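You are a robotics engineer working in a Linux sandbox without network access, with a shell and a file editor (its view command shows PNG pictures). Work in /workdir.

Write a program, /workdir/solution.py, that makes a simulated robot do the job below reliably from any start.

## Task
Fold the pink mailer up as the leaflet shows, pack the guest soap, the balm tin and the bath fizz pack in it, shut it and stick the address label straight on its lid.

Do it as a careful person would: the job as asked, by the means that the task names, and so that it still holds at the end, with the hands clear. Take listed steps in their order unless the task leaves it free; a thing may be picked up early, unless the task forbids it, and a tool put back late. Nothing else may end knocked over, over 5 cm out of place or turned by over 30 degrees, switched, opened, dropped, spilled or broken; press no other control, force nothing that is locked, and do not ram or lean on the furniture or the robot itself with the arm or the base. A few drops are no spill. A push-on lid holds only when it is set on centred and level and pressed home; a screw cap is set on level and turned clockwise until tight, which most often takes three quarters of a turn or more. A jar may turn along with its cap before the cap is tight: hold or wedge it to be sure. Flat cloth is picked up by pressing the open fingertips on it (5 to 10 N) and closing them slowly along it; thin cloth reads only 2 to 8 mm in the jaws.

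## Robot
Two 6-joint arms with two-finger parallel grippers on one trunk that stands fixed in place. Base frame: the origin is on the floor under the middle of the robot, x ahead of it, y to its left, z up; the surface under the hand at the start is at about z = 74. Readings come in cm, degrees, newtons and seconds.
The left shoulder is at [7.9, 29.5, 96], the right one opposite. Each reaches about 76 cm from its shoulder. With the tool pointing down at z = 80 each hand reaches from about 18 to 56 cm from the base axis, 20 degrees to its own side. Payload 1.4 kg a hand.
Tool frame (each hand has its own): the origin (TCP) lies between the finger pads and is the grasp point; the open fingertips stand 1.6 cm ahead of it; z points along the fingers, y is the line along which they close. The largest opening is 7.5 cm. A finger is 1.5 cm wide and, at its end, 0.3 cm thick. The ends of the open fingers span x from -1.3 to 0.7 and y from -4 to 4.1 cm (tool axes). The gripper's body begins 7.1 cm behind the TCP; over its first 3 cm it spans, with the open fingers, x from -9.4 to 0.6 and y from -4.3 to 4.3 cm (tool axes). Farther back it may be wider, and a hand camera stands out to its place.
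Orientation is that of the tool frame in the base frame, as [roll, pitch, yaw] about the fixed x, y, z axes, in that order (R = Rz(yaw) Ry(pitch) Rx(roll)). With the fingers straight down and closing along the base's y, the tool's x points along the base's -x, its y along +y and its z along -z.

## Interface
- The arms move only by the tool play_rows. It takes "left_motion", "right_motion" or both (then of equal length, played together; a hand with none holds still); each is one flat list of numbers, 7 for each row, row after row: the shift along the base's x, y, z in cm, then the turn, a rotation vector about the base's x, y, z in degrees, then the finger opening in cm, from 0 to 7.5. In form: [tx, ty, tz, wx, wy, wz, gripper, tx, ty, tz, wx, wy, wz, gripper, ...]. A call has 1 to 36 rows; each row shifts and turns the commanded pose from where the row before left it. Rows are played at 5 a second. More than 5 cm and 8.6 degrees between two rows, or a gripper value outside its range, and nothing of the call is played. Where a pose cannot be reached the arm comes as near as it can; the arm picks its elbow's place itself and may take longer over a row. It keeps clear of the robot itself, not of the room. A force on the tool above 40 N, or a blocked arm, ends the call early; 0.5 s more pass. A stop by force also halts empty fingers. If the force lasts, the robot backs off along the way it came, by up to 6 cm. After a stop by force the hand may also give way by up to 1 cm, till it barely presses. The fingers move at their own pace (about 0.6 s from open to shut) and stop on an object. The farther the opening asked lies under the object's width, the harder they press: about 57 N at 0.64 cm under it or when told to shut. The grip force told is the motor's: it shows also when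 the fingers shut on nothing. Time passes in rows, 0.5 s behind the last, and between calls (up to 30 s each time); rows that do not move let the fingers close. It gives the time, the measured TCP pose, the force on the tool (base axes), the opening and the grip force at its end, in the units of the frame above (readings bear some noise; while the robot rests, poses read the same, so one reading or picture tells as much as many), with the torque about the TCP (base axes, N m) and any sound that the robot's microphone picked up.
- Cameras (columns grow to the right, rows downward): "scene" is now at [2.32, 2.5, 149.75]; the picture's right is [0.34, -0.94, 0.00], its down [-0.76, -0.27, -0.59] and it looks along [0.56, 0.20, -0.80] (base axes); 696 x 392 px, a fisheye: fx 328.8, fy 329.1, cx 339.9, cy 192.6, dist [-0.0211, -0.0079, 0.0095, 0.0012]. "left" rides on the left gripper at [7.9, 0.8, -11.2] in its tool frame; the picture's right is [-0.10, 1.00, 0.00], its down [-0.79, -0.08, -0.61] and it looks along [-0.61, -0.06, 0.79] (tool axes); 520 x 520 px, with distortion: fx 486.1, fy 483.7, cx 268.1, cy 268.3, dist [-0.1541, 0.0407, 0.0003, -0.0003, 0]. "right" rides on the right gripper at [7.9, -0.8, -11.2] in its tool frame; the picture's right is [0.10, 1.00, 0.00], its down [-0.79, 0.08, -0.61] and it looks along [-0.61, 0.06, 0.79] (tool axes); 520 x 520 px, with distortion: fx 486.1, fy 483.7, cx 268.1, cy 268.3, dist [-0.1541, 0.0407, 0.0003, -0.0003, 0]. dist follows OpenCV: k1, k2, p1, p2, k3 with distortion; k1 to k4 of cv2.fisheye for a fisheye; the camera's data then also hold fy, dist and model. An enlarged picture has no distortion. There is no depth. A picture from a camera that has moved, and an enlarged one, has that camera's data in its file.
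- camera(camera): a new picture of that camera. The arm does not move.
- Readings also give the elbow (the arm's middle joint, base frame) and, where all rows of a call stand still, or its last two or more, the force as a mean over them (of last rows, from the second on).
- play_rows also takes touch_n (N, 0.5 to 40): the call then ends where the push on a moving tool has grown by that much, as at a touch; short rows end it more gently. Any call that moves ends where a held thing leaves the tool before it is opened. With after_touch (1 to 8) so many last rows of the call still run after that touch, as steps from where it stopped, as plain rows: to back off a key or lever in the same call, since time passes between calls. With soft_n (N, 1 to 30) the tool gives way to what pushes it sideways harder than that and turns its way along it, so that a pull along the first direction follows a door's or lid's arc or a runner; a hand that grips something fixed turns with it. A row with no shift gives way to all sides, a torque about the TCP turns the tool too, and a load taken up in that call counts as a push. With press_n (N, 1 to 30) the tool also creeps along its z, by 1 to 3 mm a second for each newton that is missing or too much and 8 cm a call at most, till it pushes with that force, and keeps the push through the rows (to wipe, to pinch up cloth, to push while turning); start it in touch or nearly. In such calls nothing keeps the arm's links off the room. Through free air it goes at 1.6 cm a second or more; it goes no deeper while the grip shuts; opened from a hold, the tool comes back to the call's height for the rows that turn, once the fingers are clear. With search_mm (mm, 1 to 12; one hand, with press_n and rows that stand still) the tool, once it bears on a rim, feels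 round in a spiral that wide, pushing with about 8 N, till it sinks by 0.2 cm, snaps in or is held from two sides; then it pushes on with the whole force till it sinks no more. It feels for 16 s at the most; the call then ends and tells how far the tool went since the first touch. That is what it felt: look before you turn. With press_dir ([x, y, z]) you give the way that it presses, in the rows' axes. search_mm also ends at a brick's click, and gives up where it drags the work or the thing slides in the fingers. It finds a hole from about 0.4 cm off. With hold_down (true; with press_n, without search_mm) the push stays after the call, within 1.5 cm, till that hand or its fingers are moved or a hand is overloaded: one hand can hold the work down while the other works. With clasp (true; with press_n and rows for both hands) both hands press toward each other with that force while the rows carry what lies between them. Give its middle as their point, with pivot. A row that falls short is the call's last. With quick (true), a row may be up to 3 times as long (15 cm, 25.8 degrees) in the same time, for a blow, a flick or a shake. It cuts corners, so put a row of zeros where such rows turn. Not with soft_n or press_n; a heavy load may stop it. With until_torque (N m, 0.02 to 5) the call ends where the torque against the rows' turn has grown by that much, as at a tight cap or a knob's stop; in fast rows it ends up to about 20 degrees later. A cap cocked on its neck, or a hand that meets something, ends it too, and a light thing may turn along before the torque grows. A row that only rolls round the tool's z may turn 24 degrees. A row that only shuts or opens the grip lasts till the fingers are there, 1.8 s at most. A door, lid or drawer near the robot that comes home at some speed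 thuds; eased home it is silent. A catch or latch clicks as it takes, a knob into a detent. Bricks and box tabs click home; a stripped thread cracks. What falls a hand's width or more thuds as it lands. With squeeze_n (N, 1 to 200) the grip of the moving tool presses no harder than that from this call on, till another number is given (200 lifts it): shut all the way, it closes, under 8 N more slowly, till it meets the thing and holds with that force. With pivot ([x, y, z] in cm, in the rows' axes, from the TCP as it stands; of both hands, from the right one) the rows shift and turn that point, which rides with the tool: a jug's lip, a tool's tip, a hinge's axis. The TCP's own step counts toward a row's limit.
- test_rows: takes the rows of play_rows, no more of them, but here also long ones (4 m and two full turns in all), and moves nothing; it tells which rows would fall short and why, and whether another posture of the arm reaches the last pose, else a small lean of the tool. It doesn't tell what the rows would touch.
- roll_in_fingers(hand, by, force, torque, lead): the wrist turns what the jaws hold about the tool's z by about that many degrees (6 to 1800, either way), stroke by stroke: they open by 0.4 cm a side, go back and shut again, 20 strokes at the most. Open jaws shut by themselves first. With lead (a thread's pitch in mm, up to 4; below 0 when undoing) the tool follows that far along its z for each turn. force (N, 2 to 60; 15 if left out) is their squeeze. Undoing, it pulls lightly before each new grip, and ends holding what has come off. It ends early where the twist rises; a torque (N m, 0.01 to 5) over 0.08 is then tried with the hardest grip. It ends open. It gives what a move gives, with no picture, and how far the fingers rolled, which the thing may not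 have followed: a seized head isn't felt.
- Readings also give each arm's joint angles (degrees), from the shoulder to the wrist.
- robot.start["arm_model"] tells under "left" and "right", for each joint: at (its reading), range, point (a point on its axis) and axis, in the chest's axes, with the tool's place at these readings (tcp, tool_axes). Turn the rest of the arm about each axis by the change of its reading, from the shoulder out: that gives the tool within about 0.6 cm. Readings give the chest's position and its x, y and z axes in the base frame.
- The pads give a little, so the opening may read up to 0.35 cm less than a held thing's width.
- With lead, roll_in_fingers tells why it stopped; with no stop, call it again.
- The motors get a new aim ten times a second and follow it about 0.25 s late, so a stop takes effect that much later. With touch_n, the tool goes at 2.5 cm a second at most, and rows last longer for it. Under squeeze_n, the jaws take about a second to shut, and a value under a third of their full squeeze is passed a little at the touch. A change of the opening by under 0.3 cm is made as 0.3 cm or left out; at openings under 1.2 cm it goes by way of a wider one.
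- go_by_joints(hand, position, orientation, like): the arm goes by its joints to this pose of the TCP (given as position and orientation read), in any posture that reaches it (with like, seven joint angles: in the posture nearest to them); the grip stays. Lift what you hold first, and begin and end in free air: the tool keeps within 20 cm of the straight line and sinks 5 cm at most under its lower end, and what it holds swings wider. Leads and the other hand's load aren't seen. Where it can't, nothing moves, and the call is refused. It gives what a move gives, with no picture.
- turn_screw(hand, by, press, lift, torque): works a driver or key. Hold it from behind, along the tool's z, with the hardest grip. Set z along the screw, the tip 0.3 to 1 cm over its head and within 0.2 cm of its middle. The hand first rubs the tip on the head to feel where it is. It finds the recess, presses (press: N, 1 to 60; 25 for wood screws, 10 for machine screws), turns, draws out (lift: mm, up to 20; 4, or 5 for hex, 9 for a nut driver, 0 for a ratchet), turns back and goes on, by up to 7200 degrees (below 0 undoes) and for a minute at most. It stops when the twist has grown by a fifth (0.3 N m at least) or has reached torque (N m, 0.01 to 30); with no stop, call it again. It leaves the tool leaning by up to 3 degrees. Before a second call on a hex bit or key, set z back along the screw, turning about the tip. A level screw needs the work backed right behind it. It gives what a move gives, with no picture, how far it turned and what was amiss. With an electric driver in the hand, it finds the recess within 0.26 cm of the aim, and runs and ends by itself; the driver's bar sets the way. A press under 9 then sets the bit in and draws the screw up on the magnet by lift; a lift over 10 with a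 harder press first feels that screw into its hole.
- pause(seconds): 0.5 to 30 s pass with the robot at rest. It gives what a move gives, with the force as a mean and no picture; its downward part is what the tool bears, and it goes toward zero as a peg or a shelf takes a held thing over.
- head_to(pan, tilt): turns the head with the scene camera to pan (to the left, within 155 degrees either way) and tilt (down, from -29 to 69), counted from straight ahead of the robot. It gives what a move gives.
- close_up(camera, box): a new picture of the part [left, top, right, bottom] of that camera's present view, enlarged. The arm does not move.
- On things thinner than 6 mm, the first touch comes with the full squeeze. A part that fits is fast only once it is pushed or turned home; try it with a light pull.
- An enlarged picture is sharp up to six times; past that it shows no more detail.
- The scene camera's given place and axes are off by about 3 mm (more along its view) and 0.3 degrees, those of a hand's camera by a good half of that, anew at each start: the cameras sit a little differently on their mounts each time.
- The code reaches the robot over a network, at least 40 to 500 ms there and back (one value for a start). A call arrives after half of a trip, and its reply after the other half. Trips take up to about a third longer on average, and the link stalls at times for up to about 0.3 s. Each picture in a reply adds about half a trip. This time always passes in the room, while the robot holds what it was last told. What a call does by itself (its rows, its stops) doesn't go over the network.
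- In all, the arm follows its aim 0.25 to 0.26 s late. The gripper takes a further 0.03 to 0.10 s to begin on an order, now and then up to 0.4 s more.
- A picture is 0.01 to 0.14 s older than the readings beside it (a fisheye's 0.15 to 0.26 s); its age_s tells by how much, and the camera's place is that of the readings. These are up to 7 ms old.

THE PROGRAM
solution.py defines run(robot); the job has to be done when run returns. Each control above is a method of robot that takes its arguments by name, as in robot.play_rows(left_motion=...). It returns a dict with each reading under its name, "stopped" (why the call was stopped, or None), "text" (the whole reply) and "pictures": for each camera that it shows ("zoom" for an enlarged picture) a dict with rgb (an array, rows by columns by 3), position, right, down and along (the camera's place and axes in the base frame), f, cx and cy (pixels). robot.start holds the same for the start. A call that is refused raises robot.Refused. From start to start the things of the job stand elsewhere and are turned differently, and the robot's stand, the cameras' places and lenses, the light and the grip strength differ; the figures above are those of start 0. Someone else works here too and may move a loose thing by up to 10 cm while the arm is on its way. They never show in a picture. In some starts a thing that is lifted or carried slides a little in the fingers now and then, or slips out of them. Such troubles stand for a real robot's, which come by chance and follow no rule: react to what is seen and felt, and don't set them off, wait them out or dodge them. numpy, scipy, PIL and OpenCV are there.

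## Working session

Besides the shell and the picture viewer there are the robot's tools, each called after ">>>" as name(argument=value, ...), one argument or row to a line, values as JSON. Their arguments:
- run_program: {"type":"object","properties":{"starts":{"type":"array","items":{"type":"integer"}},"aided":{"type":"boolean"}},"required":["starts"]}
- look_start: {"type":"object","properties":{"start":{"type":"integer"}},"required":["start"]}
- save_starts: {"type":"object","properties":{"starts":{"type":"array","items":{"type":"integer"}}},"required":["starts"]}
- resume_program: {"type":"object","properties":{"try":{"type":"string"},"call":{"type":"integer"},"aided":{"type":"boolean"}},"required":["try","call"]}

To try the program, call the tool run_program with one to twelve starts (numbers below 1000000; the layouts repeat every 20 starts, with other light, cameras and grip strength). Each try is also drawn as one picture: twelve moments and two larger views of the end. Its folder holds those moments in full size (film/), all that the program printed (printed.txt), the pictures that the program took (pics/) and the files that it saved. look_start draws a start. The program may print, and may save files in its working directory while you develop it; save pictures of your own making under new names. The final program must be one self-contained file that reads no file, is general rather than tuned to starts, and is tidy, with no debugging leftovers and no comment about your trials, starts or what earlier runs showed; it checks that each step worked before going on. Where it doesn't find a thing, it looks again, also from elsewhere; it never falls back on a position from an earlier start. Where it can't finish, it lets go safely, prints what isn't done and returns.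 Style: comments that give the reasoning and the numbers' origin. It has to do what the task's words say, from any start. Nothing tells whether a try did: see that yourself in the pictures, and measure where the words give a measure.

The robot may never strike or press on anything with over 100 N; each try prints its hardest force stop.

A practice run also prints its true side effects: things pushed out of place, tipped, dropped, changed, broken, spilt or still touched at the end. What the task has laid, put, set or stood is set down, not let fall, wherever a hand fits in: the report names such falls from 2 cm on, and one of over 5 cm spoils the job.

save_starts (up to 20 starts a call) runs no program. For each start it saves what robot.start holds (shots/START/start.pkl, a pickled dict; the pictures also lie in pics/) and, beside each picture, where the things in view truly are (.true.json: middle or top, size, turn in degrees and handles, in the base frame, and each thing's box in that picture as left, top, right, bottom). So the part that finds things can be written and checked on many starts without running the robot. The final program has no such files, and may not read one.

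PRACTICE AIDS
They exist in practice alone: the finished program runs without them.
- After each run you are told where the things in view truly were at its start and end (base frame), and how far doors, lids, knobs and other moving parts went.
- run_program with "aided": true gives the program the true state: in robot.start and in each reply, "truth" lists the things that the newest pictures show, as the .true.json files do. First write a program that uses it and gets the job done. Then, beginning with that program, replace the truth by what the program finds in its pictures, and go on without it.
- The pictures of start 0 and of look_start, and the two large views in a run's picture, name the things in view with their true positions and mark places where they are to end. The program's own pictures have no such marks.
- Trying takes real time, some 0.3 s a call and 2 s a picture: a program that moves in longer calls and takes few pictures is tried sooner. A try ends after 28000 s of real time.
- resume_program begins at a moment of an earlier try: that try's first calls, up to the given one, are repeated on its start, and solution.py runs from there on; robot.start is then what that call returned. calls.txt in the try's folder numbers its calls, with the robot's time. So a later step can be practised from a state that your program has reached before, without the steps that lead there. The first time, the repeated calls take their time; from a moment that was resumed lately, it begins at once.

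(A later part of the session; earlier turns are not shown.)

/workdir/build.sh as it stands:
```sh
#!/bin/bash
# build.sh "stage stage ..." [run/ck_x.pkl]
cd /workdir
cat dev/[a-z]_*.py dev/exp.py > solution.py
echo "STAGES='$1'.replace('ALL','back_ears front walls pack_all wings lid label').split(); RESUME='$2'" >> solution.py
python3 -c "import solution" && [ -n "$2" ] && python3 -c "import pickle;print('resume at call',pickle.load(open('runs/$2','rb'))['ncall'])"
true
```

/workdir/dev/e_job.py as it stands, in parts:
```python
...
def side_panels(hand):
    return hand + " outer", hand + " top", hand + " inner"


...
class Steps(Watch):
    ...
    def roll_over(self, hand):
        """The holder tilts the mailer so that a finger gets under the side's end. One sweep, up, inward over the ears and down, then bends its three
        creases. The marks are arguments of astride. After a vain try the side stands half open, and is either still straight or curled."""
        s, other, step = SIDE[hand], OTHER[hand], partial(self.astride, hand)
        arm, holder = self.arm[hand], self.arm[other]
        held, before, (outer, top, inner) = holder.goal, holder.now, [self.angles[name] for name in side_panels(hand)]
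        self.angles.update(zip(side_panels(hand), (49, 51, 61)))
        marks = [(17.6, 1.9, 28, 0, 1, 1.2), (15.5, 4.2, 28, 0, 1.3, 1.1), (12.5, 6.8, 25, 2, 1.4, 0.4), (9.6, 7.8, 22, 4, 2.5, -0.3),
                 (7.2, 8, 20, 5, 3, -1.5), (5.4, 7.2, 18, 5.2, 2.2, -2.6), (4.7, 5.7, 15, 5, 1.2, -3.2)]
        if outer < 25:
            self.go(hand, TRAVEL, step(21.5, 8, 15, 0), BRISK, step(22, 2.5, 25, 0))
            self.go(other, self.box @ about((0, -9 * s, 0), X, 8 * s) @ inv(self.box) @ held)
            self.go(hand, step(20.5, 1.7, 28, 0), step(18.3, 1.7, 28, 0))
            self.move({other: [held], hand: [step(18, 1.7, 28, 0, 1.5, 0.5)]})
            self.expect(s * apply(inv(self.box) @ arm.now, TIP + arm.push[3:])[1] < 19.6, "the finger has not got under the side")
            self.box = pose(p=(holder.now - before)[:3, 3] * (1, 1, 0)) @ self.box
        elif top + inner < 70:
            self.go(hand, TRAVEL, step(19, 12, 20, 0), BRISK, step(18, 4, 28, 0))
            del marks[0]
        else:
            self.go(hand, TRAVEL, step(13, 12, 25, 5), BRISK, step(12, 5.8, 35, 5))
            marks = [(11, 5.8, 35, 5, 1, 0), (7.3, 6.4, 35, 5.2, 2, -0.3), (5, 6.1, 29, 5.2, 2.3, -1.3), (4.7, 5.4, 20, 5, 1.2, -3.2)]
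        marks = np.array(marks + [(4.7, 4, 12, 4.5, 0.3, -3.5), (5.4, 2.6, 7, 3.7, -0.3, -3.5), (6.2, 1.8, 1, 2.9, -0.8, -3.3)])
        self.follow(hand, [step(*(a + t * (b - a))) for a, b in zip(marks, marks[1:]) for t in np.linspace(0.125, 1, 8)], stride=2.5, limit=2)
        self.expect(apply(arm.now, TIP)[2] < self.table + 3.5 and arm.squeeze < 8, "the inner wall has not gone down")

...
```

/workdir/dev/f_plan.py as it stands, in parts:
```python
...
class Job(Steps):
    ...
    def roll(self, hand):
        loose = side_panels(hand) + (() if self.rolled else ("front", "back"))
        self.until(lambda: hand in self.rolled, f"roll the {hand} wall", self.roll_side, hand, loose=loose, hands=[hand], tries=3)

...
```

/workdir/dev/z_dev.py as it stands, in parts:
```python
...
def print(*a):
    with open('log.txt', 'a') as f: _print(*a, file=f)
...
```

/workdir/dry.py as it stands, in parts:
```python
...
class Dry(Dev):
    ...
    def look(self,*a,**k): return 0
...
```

```bash
cd /workdir && grep Mishap runs/144_start86/log.txt; ./P 144_start86 199 212 | cut -c1-150 | grep -v SEE; grep -h "best walls\|nominal walls" runs/144_start86/log.txt; sed -n 1,30p dev/exp.py | cut -c1-200
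```

```text
Mishap while trying to roll the first side: the ear has slipped in the fingers.
199 r[ 7.3 -7.2 3. ] e[-0. -0.3 -0.1] f[-1.6 -0.2 4.4] w0.2/56 box[2.5 0.6 0.7] 9/4 B=70
200 r[ 2.2 -8.6 3.2] e[ 0.1 -0.1 -0.2] f[-3.2 -0.5 -3.2] w0.2/56 box[0.4 0.9 0.2] -8/0 B=77 RBe=81
201 @ 242 box[-1.2 -0.2 0.2] 1/0
202 r[ 2.4 -9.1 3.6] e[0.6 0.2 0.1] f[-0.6 0.3 -1.8] w0.2/56 box[-3. -0.2 0.3] 1/0 B=42
203 r[ 5.2 -9. 9.7] e[0.5 0.1 0.2] f[-0.5 0.7 -3.7] w2.2/0 box[-0.8 -0.3 0.2] 1/0
204 r[-10.4 -48.1 23. ] e[ 0.2 -0.1 0.5] f[-0.4 0.4 -4.7] w2.2/0 box[-0.8 -0.3 0.2] 1/0
205 @ 246 box[-1. -0.3 0.2] -0/0
206 r[ 5.5 -8.5 8.1] e[ 0.1 0. -0.1] f[-0.2 -0.1 -0.1] w3.6/0 box[-1. -0.3 0.2] -0/0
207 @ 249 box[-1. -0.3 0.2] -0/0
208 r[ 5.4 -8.5 3.9] e[ 0.2 -0.1 0. ] f[-0.6 0.2 -1.1] w3.6/0 box[-1. -0.3 0.2] -0/0
209 r[ 5.4 -8.5 3.9] e[ 0.2 -0. 0.1] f[-0.6 0.2 -1.8] w0.2/56 box[-1. -0.1 0.3] 1/0 RBe=89
210 r[ 4.1 -9.3 3. ] e[-0.1 -0.3 -0.4] f[-4.6 -1.4 9.1] w0.2/57 box[-0.1 -0.9 0.6] 4/3 B=87
211 r[ 2.2 -8.6 3.6] e[ 0.2 0. -0. ] f[ 0.7 0.5 -10.3] w0.2/56 box[-0.7 0.5 0.3] -2/0 RBe=86
212 @ 254 box[-1. -0.1 0.3] -0/0
   nominal walls 0.5 {'feeder': 2.9, 'trunk': 0.4}
   nominal walls 0.5 {'clutter': 5.7, 'trunk': 0.0}
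   best walls 6.3 [(41.0, 0.0, 0), 'right'] {'clutter': 5.7, 'trunk': 0.0}
   best walls 1.8 [(43.0, 6.0, 0), None] {'feeder': 0.2}
def x_v(j,how=True): j.verbose=how
def x_q(j): j.verbose=False
def x_peek(j,hand='right',u=3,v=8,z=3,head=80,tilt=30,dist=28):
    R=aim(float(head),float(tilt),0)
    j.go(hand,TRAVEL,tool(apply(j.box,(float(u),float(v),float(z))),R,np.array([7.9,0,-11.2])+float(dist)*np.array([-.61,0,.79])),rest=2)
    j.call('camera',camera=hand)
def x_cam(j,hand): j.call('camera',camera=hand)
def x_top(j,hand='right',v=8.3):
    R=jaws(180,35); s=SIDE[hand]; p=fingertip(R,X,0)
    T=j.at((0,s*float(v),5.55),R,p); c=j.clicks
    j.go(hand,BRISK,raised(T,1.5),0,0,SLOW,T)
    for f in (5,12,18,23,28,33):
        j.go(hand,SLOW,(T,Push(-f*Z,p)),rest=2)
        if j.clicks>c+1: break
    j.call('camera',camera=hand); j.call('camera',camera=OTHER[hand])
    j.let_go(hand)
def x_park(j): j.park(*HANDS); j.look()
def x_set(j,x,y,yaw=0): j.box=level(float(x),float(y),74,float(yaw))
def x_g(j,k,v): globals()[k]=float(v)
def x_label(j):
    j.park(*HANDS); j.overview(-40,50); j.zoom((50.7,-42.9,81),9); t=j.truth['address label']; print(t); print([(n,t) for n,t in j.truth.items() if 'pink' not in n and n not in GIFTS and n!='address l
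    c=np.array(t['centre'])
    for p,R in (((43,-36,86),jaws(90,50)),((44,-44,86),jaws(190,55))):
        j.go('right',TRAVEL,tool(p,R),rest=2); j.call('camera',camera='right')
def x_wait(j,n=5,dt=2):
    for _ in range(int(n)): j.call('pause',seconds=float(dt)); j.snap('wait',14)
def x_take(j):
    j.box=level(44,0,j.table,28); j.angles.update({k:90 for k in PANELS})
    g=label_grip(-1, -45)
    j.verbose='own'; j.take_label(g,72); j.verbose='zoom'
```

```bash
cd /workdir && cat mkck.py; sed -n 33,60p dev/exp.py | cut -c1-170
```

```text
"""mkck.py run call : a checkpoint at any call (end of a move), angles from the logged truth"""
exec(open('/workdir/data.py').read())
run,n=sys.argv[1],int(sys.argv[2]); d=f'/workdir/runs/{run}'
cks=[(pickle.load(open(f,'rb'))['ncall'],f) for f in glob.glob(d+'/ck_*.pkl')]; D=pickle.load(open(max(c for c in cks if c[0]<=n)[1],'rb'))
with open(d+'/arms.pkl','rb') as f:
    try:
        while (x:=pickle.load(f))[0]<=n:
            D['_arm'],D['box']=x[1],x[2]
            if len(x)>3: D.update(x[3])
    except EOFError: pass
if len(x)==3:
    LONG={v:pname('pink mailer '+k) for k,v in SHORT.items()}
    for l in open(d+'/log.txt'):
        m=re.match(r'(\d+) ',l)
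        if m and int(m[1])<=n:
            for k,v in re.findall(r'(tuck flap|\w+)[=~](-?\d+)',l): D['angles'][LONG.get(k,'tuck')]=float(v)
D['ncall']=n; pickle.dump(D,open(f'{d}/ck_{n}.pkl','wb')); print(f'{run}/ck_{n}.pkl')
def x_shut(j,x=45,y=-3): j.box=level(float(x),float(y),j.table,0); j.angles.update({k:90 for k in PANELS}); [j.things.pop(g,0) for g in GIFTS]
G={'soap':'guest soap','fizz':'bath fizz pack','tin':TIN}
def x_grab(j,name):
    j.find(name)
    j.take_gift(name,*j.best([(abs(r)/8+abs(ik('left',j.gift_grip(name,j.places[name],t))[0][5])/200,(OPEN,t,r,0)) for t in range(0,360,30 if name==TIN else 180) for r in
def x_drop(j,g,du=0,dv=0,turn=0):
    name=G[g]; x_grab(j,name)
    j.go('left',CARRY,raised(j.gift_grip(name,j.box@level(BERTHS[name][0]+float(du),BERTHS[name][1]+float(dv),CARD,float(turn))),7))
    j.arm['left'].carried=(); j.go('left',OPEN,OPEN,squeeze_n=200); j.park('left'); j.look()
def x_tip(j,g,deg):
    name=G[g]; x_grab(j,name); deg=float(deg); arm=j.arm['left']
    def T(x,y,yaw,s): return level(x,y,j.table+4.2,yaw)@pose(rot(X,s*deg))@pose(p=-1.1*Z)@inv(j.in_hand)
    o=j.best([(abs(y-18)/10+abs(x-36)/10,(x,y,yaw,s)) for x in range(30,50,4) for y in (14,18,22) for yaw in range(-60,61,15) for s in (1,-1)],lambda job,o:job.go('left',
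    j.go('left',CARRY,raised(T(*o),5),STEADY,T(*o)); arm.carried=()
    j.go("left",5.5,5.5,5.5,reachable('left',T(*o)@pose(p=-5*Z)),squeeze_n=200); j.park('left'); j.zoom((o[0],o[1],75),12); print(j.truth.get(name))
def x_pack(j,g):
    name=G[g]; j.until(lambda: j.packed(name), f"pack the {name}", j.pack, name, tries=3); j.things.pop(name,None); print(j.truth.get(name))
def x_flip(j):
    j.find(TIN); arm=j.arm['left']
    j.take_gift(TIN,*j.best([(0,(OPEN,t,0,22)) for t in range(0,360,15)],lambda job,g:job.take_gift(TIN,*g)))
    T=j.best([(abs(y-18)/10+abs(x-38)/10,pose(jaws(h,-62),(x,y,j.table+6.5))) for x in range(30,50,4) for y in (14,18,22) for h in range(-120,121,15)],lambda job,T:job.go
    j.go('left',CARRY,raised(T,5),STEADY,T); arm.carried=()
    j.go('left',OPEN,OPEN,OPEN,raised(T,6),squeeze_n=200); j.park('left'); j.zoom(T[:3,3]-4*Z,14); print(j.truth.get(TIN))
```

```bash
cd /workdir && cat >> dev/exp.py <<'E'
def x_roll(j,hand):
    j.look(*side_panels(hand),'front','back'); print({k:round(v) for k,v in j.angles.items() if v}); j.roll(hand)
E
python3 mkck.py 142_start83 228; python3 mkck.py 142_start86 299; ./build.sh "x_roll:left" 142_start83/ck_228.pkl
```

```text
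142_start83/ck_228.pkl
142_start86/ck_299.pkl
resume at call 228
```

>>> resume_program(
  try="142_start83",
  call=228,
  aided=true,
)

```text
start 83: the program ran to its end; ended at 538 s after 22 calls; force stops 0; side effects: gift box right back ear is still touched; gift box right front ear is still touched; picture: runs/145_start83/film.png
truly, at the start (base frame, cm): pink mailer middle [40.3, 3.2, 74.1], turned -57.0 degrees; guest soap middle [41.5, 27.7, 75.9], turned -25.0 degrees; pink mailer inside top [40.7, 3.4, 74.3], turned -57.0 degrees; balm tin middle [44.8, 34.8, 75.8], turned -25.0 degrees; bath fizz pack middle [48.1, 41.9, 76.0], turned -25.0 degrees; address label middle [40.2, -42.4, 81.5], turned -69.0 degrees; pink mailer front wall middle [33.4, -1.3, 74.1], turned to 0.0 degrees (shut 90.0, open 0.0); pink mailer right front ear middle [39.5, -10.5, 74.1], turned to -0.0 degrees (shut 90.0, open 0.0); pink mailer left front ear middle [27.5, 7.9, 74.1], turned to -0.0 degrees (shut 90.0, open 0.0); pink mailer left inner wall middle [30.8, 17.8, 74.1], turned to 0.0 degrees (shut 90.0, open 0.0); pink mailer left wall top middle [32.4, 15.3, 74.1], turned to 0.0 degrees (shut 90.0, open 0.0); pink mailer left outer wall middle [34.0, 12.8, 74.1], turned to -0.0 degrees (shut 90.0, open 0.0); pink mailer right outer wall middle [46.7, -6.4, 74.1], turned to -0.0 degrees (shut 90.0, open 0.0); pink mailer left back ear middle [41.2, 16.8, 74.1], turned to 0.0 degrees (shut 90.0, open 0.0); pink mailer right wall top middle [48.3, -8.9, 74.1], turned to 0.0 degrees (shut 90.0, open 0.0); pink mailer right inner wall middle [49.9, -11.4, 74.1], turned to 0.0 degrees (shut 90.0, open 0.0)
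truly, at the end (base frame, cm): pink mailer middle [43.0, -0.4, 74.2], turned -96.0 degrees; guest soap middle [41.5, 27.7, 75.9], turned -25.0 degrees; pink mailer inside top [43.4, -0.5, 74.3], turned -96.0 degrees; balm tin middle [44.8, 34.8, 75.8], turned -25.0 degrees; bath fizz pack middle [48.1, 41.9, 76.0], turned -25.0 degrees; pink mailer right outer wall middle [41.7, -11.9, 74.2], turned to 0.8 degrees (shut 90.0, open 0.0); pink mailer right front ear middle [38.3, -9.8, 76.7], turned to 56.4 degrees (shut 90.0, open 0.0); pink mailer right wall top middle [41.4, -14.8, 74.2], turned to 0.2 degrees (shut 90.0, open 0.0); pink mailer right inner wall middle [41.1, -17.8, 74.3], turned to 0.1 degrees (shut 90.0, open 0.0); pink mailer right lid wing middle [48.3, -10.7, 85.0], turned to 0.0 degrees (shut 90.0, open 0.0); pink mailer back wall middle [48.8, -1.1, 76.8], turned to 86.4 degrees (shut 90.0, open 0.0); pink mailer front wall middle [37.3, 0.2, 76.8], turned to 87.8 degrees (shut 90.0, open 0.0); pink mailer lid middle [49.3, -1.1, 84.9], turned to -0.1 degrees (shut 90.0, open 0.0); pink mailer left inner wall middle [43.9, 7.7, 77.0], turned to 97.8 degrees (shut 90.0, open 0.0); pink mailer left wall top middle [43.9, 8.0, 79.5], turned to 81.3 degrees (shut 90.0, open 0.0); pink mailer left outer wall middle [44.0, 8.4, 76.8], turned to 89.5 degrees (shut 90.0, open 0.0)
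truly, parts that move: pink mailer front wall turns from 90 (shut) to 0 (open) degrees: 0 at the start, 0 to 92.4 on the way, 87.8 at the end; pink mailer right front ear turns from 90 (shut) to 0 (open) degrees: -0 at the start, -0 to 88.2 on the way, 56.4 at the end; pink mailer left front ear turns from 90 (shut) to 0 (open) degrees: -0 at the start, -0 to 90 on the way, 89.5 at the end; pink mailer left inner wall turns from 90 (shut) to 0 (open) degrees: 0 at the start, -0.7 to 110.8 on the way, 97.8 at the end; pink mailer left wall top turns from 90 (shut) to 0 (open) degrees: 0 at the start, -0.8 to 98.5 on the way, 81.3 at the end; pink mailer left outer wall turns from 90 (shut) to 0 (open) degrees: -0 at the start, -1.9 to 90.5 on the way, 89.5 at the end; pink mailer right outer wall turns from 90 (shut) to 0 (open) degrees: -0 at the start, -0 to 3.6 on the way, 0.8 at the end; pink mailer left back ear turns from 90 (shut) to 0 (open) degrees: 0 at the start, 0 to 92.1 on the way, 89.5 at the end
```

```bash
cd /workdir && grep "Mishap\|^{" runs/145_start83/log.txt; ./P 145_start83 229 250 | cut -c1-150 | grep -v SEE | sed -E 's/ box\[[^]]*\] -?[0-9]+\/0//'
```

```text
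{'front': 86, 'back': 88, 'left outer': 40, 'left inner': 40, 'left front ear': 88, 'left back ear': 88, 'right front ear': 87, 'right back ear': 87}
229 @ 272 B=88 F=88 LBe=87 LFe~84 RBe=82 RFe=55
230 l[-0.6 17.8 3.6] e[-0.5 -0.2 -0.4] f[-1.1 1.4 2.7] w0.0/44 Li=17 Lo=47 Lt=10
231 l[-0.3 14.2 5.1] e[-0.2 -0.9 0.6] f[-0.9 1.3 2.4] w0.0/44
232 l[ 0.2 11.9 7.5] e[ 0.3 -0.3 0.6] f[ 1.2 -1.2 -3. ] w2.3/0 LFe=86 Lo=62
233 l[-0.1 8.9 8.2] e[-0. -0.4 0.4] f[ 0.6 -1.1 -1.6] w4.2/0 LBe=89 LFe=88 Li=20 Lo=81 Lt=13
234 l[-0.2 6.5 7.5] e[-0.1 -0.1 -0.2] f[ 0.4 -1.8 -2.4] w5.0/0 LFe=90 Li=31 Lo=90 Lt=24
235 l[0.1 4.7 5.7] e[ 0.2 -0. -0. ] f[ 0.6 -1.4 -3.2] w5.0/0 Li=43 Lt=49
236 l[0.3 5.2 3.3] e[0.4 0. 0.2] f[ 0.4 -0.8 -3.4] w3.8/0 Lt=84
237 l[0.5 6.2 2.2] e[ 0.6 -0. 0.4] f[-0.2 -0.1 -2.5] w2.8/1 Li=50 Lt=98
238 l[0.4 6.2 2.1] e[ 0.5 -0. 0.3] f[-0.2 0. -2.8] w2.8/0
239 l[0.4 8.2 2.1] e[ 0.5 -0.3 0.2] f[-1.3 0.6 1.1] w1.9/9 Li=70 Lt=92
240 l[0. 8.2 1.3] e[ 0.1 -0.3 0.3] f[ 1.7 -0.6 -20.6] w2.0/13 Li=72
241 l[-0.1 8.6 1.2] e[0. 0.1 0.2] f[ 2.3 -1.1 -21.9] w0.8/40 Li=111 Lt=69
242 l[0.9 8.4 2.1] e[ 0.5 -0.2 0.5] f[ 1.3 -0.4 -3. ] w2.6/1 Li=95 Lo=88
243 l[0.5 6.3 2. ] e[0.6 0.1 0.2] f[-1.8 -0. 1.7] w2.9/1 Li=83
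244 l[0.4 8.6 2.1] e[0.5 0.1 0.2] f[-0.8 -0.4 0.5] w0.9/51 Li=111 Lo=90
   !! 245 ['heard: click, click']
245 l[-0.2 8.7 0.6] e[-0.1 0.2 -0.4] f[ 0.9 -0.7 -19.7] w0.9/12 Li=99 Lt=82
246 l[0.3 8.8 0.6] e[-0. 0.2 -0.4] f[-0.4 -0.1 0.7] w2.5/0
247 l[0.7 8.7 6.9] e[ 0.4 -0.1 0.3] f[-0.4 -0. -0.3] w2.5/0
248 l[-23.3 44.1 22.6] e[0.1 0.1 0.2] f[-0.2 -0.2 -0.9] w2.5/0 B=86
249 @ 294
```

```bash
cd /workdir && ./Q 142_start87 "passed its limit" 12 2 | cut -c1-150; ./Q 142_start85 "thud" 5 3 | cut -c1-190; grep -h "best front" runs/142_start87/log.txt
```

```text
--- 142_start87 120   B=34 F=42
108 @ 134
109 r[11.1 -1.7 11.8] e[-0.2 -0. -0.8] f[ 0. -1. 2.5] w0.0/39
110 @ 136
111 r[14.4 -1.3 4.5] e[0.2 0.4 0.9] f[ 0.5 -0.1 -0.6] w0.0/39 box[-0.2 0.3 1.6] -2/14 B=34 Lid=3
112 l[-7.4 3. 2.2] e[-0.1 0. 0.1] f[ 1.7 -0.5 -2.7] w5.0/0
113 r[13.3 -1.8 5.5] e[ 0.4 -0.1 -0.5] f[ 0.1 1. -1.1] w0.0/38 box[-0.9 -0.4 1.4] -1/11
114 r[ 2.3 -0.1 7.3] e[-0.2 -0.1 -0.4] f[ 0.7 1.3 -1.2] w0.0/39
115 r[ 2.1 -0.6 -0.2] e[-0.1 -0.3 -0.5] f[ -3.8 -0.9 -21.3] w0.0/39 box[-1.1 -0.3 0.7] -1/5 F=10
116 l[-9.5 3.8 1. ] e[0.4 0.1 0.1] f[3.3 0.2 7.2] w5.1/4 box[-1. -0.3 0.8] -1/5 F=14
117 l[-9.5 3.7 1.4] e[-1. 0. -0.6] f[5.8 0.6 0.5] w5.1/3 box[-1. -0.3 0.9] -1/7
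118 l[-9.5 3.8 1.5] e[-1.3 0.1 -0.7] f[7.4 0.5 0.2] w5.1/4
119 l[-9.4 3.8 1.6] e[-1.4 0.1 -0.7] f[9.1 0.4 0. ] w5.1/5 box[-1. -0.3 0.9] -1/7
120 l[-8.5 3.7 2.2] e[-0.4 0. -0. ] f[ 9.6 -0.3 0.2] w5.1/3 box[-1. -0.3 0.4] -1/2 F=42
   !! 121 ['stopped in row 1 (right hand): the force on the tool passed its limit at 40 N (the readings are from after the stop); the commanded pose i
121 l[-4.2 2.9 5.2] e[ 2.8 -0.8 2.3] f[ 5.8 -0.5 1.3] w4.6/0 F=110
--- 142_start85 264   B=89 F~89
259 l[ 9.6 23.2 5.2] e[-0.4 0.1 -0.1] f[ 0.5 0. -0.5] w7.5/0
   confirm 260 soap [ 0.2  0.2 -0.1  0. ]
261 l[ 9.8 23.5 4.3] e[-0.4 0.3 -0. ] f[ 0.5 -0.2 -0.5] w7.5/0
262 l[10. 23.4 1.6] e[-0.3 0.4 -0.1] f[-0.4 -0.5 1.1] w7.5/0
263 l[10.1 23.3 1.6] e[-0.2 0.3 -0.1] f[-1.1 -0.4 1.6] w6.2/12
264 l[10.3 23.3 5.9] e[0.1 0. 0.3] f[ 1. -0.1 -1.6] w6.2/11 soap[10.4 23.2 6.3]/0
   !! 265 ['heard: thud', 'stopped in row 9 (left hand): the held thing left the tool; the commanded pose is now the measured one']
265 l[ 2.2 15. 18.6] e[ 0.1 17.2 10.3] f[-51. -16.2 79.9] w3.6/0
   best front 2.2 [(40.0, -6.0, -10), 'left'] {}
   best front 3.0 [(40.0, -6.0, -10), 'left'] {'clutter': 0.8, 'trunk': 0.0}
   best front 1.4 [(40.6, -5.3, -10), 'left'] {}
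   best front 2.2 [(42.0, -4.0, -10), 'right'] {}
   best front 2.0 [(42.5, -3.4, -10), 'right'] {'clutter': 0.4}
   best front 1.8 [(42.4, -3.4, -10), 'right'] {'clutter': 0.2}
   best front 1.5 [(38.0, -6.0, 0), 'left'] {}
```

```bash
cd /workdir && sed -i 's/elif top + inner < 70:/elif top + inner < 75:/' dev/e_job.py && ./build.sh "prepare x_v ALL" && python3 dry.py ALL 11 | tail -1
```

```text
   label t=643 cmd hands=1.2[3, 1]@246 card=0.2[2, 3]@246 stuff=0.9[1, 0]@240
```

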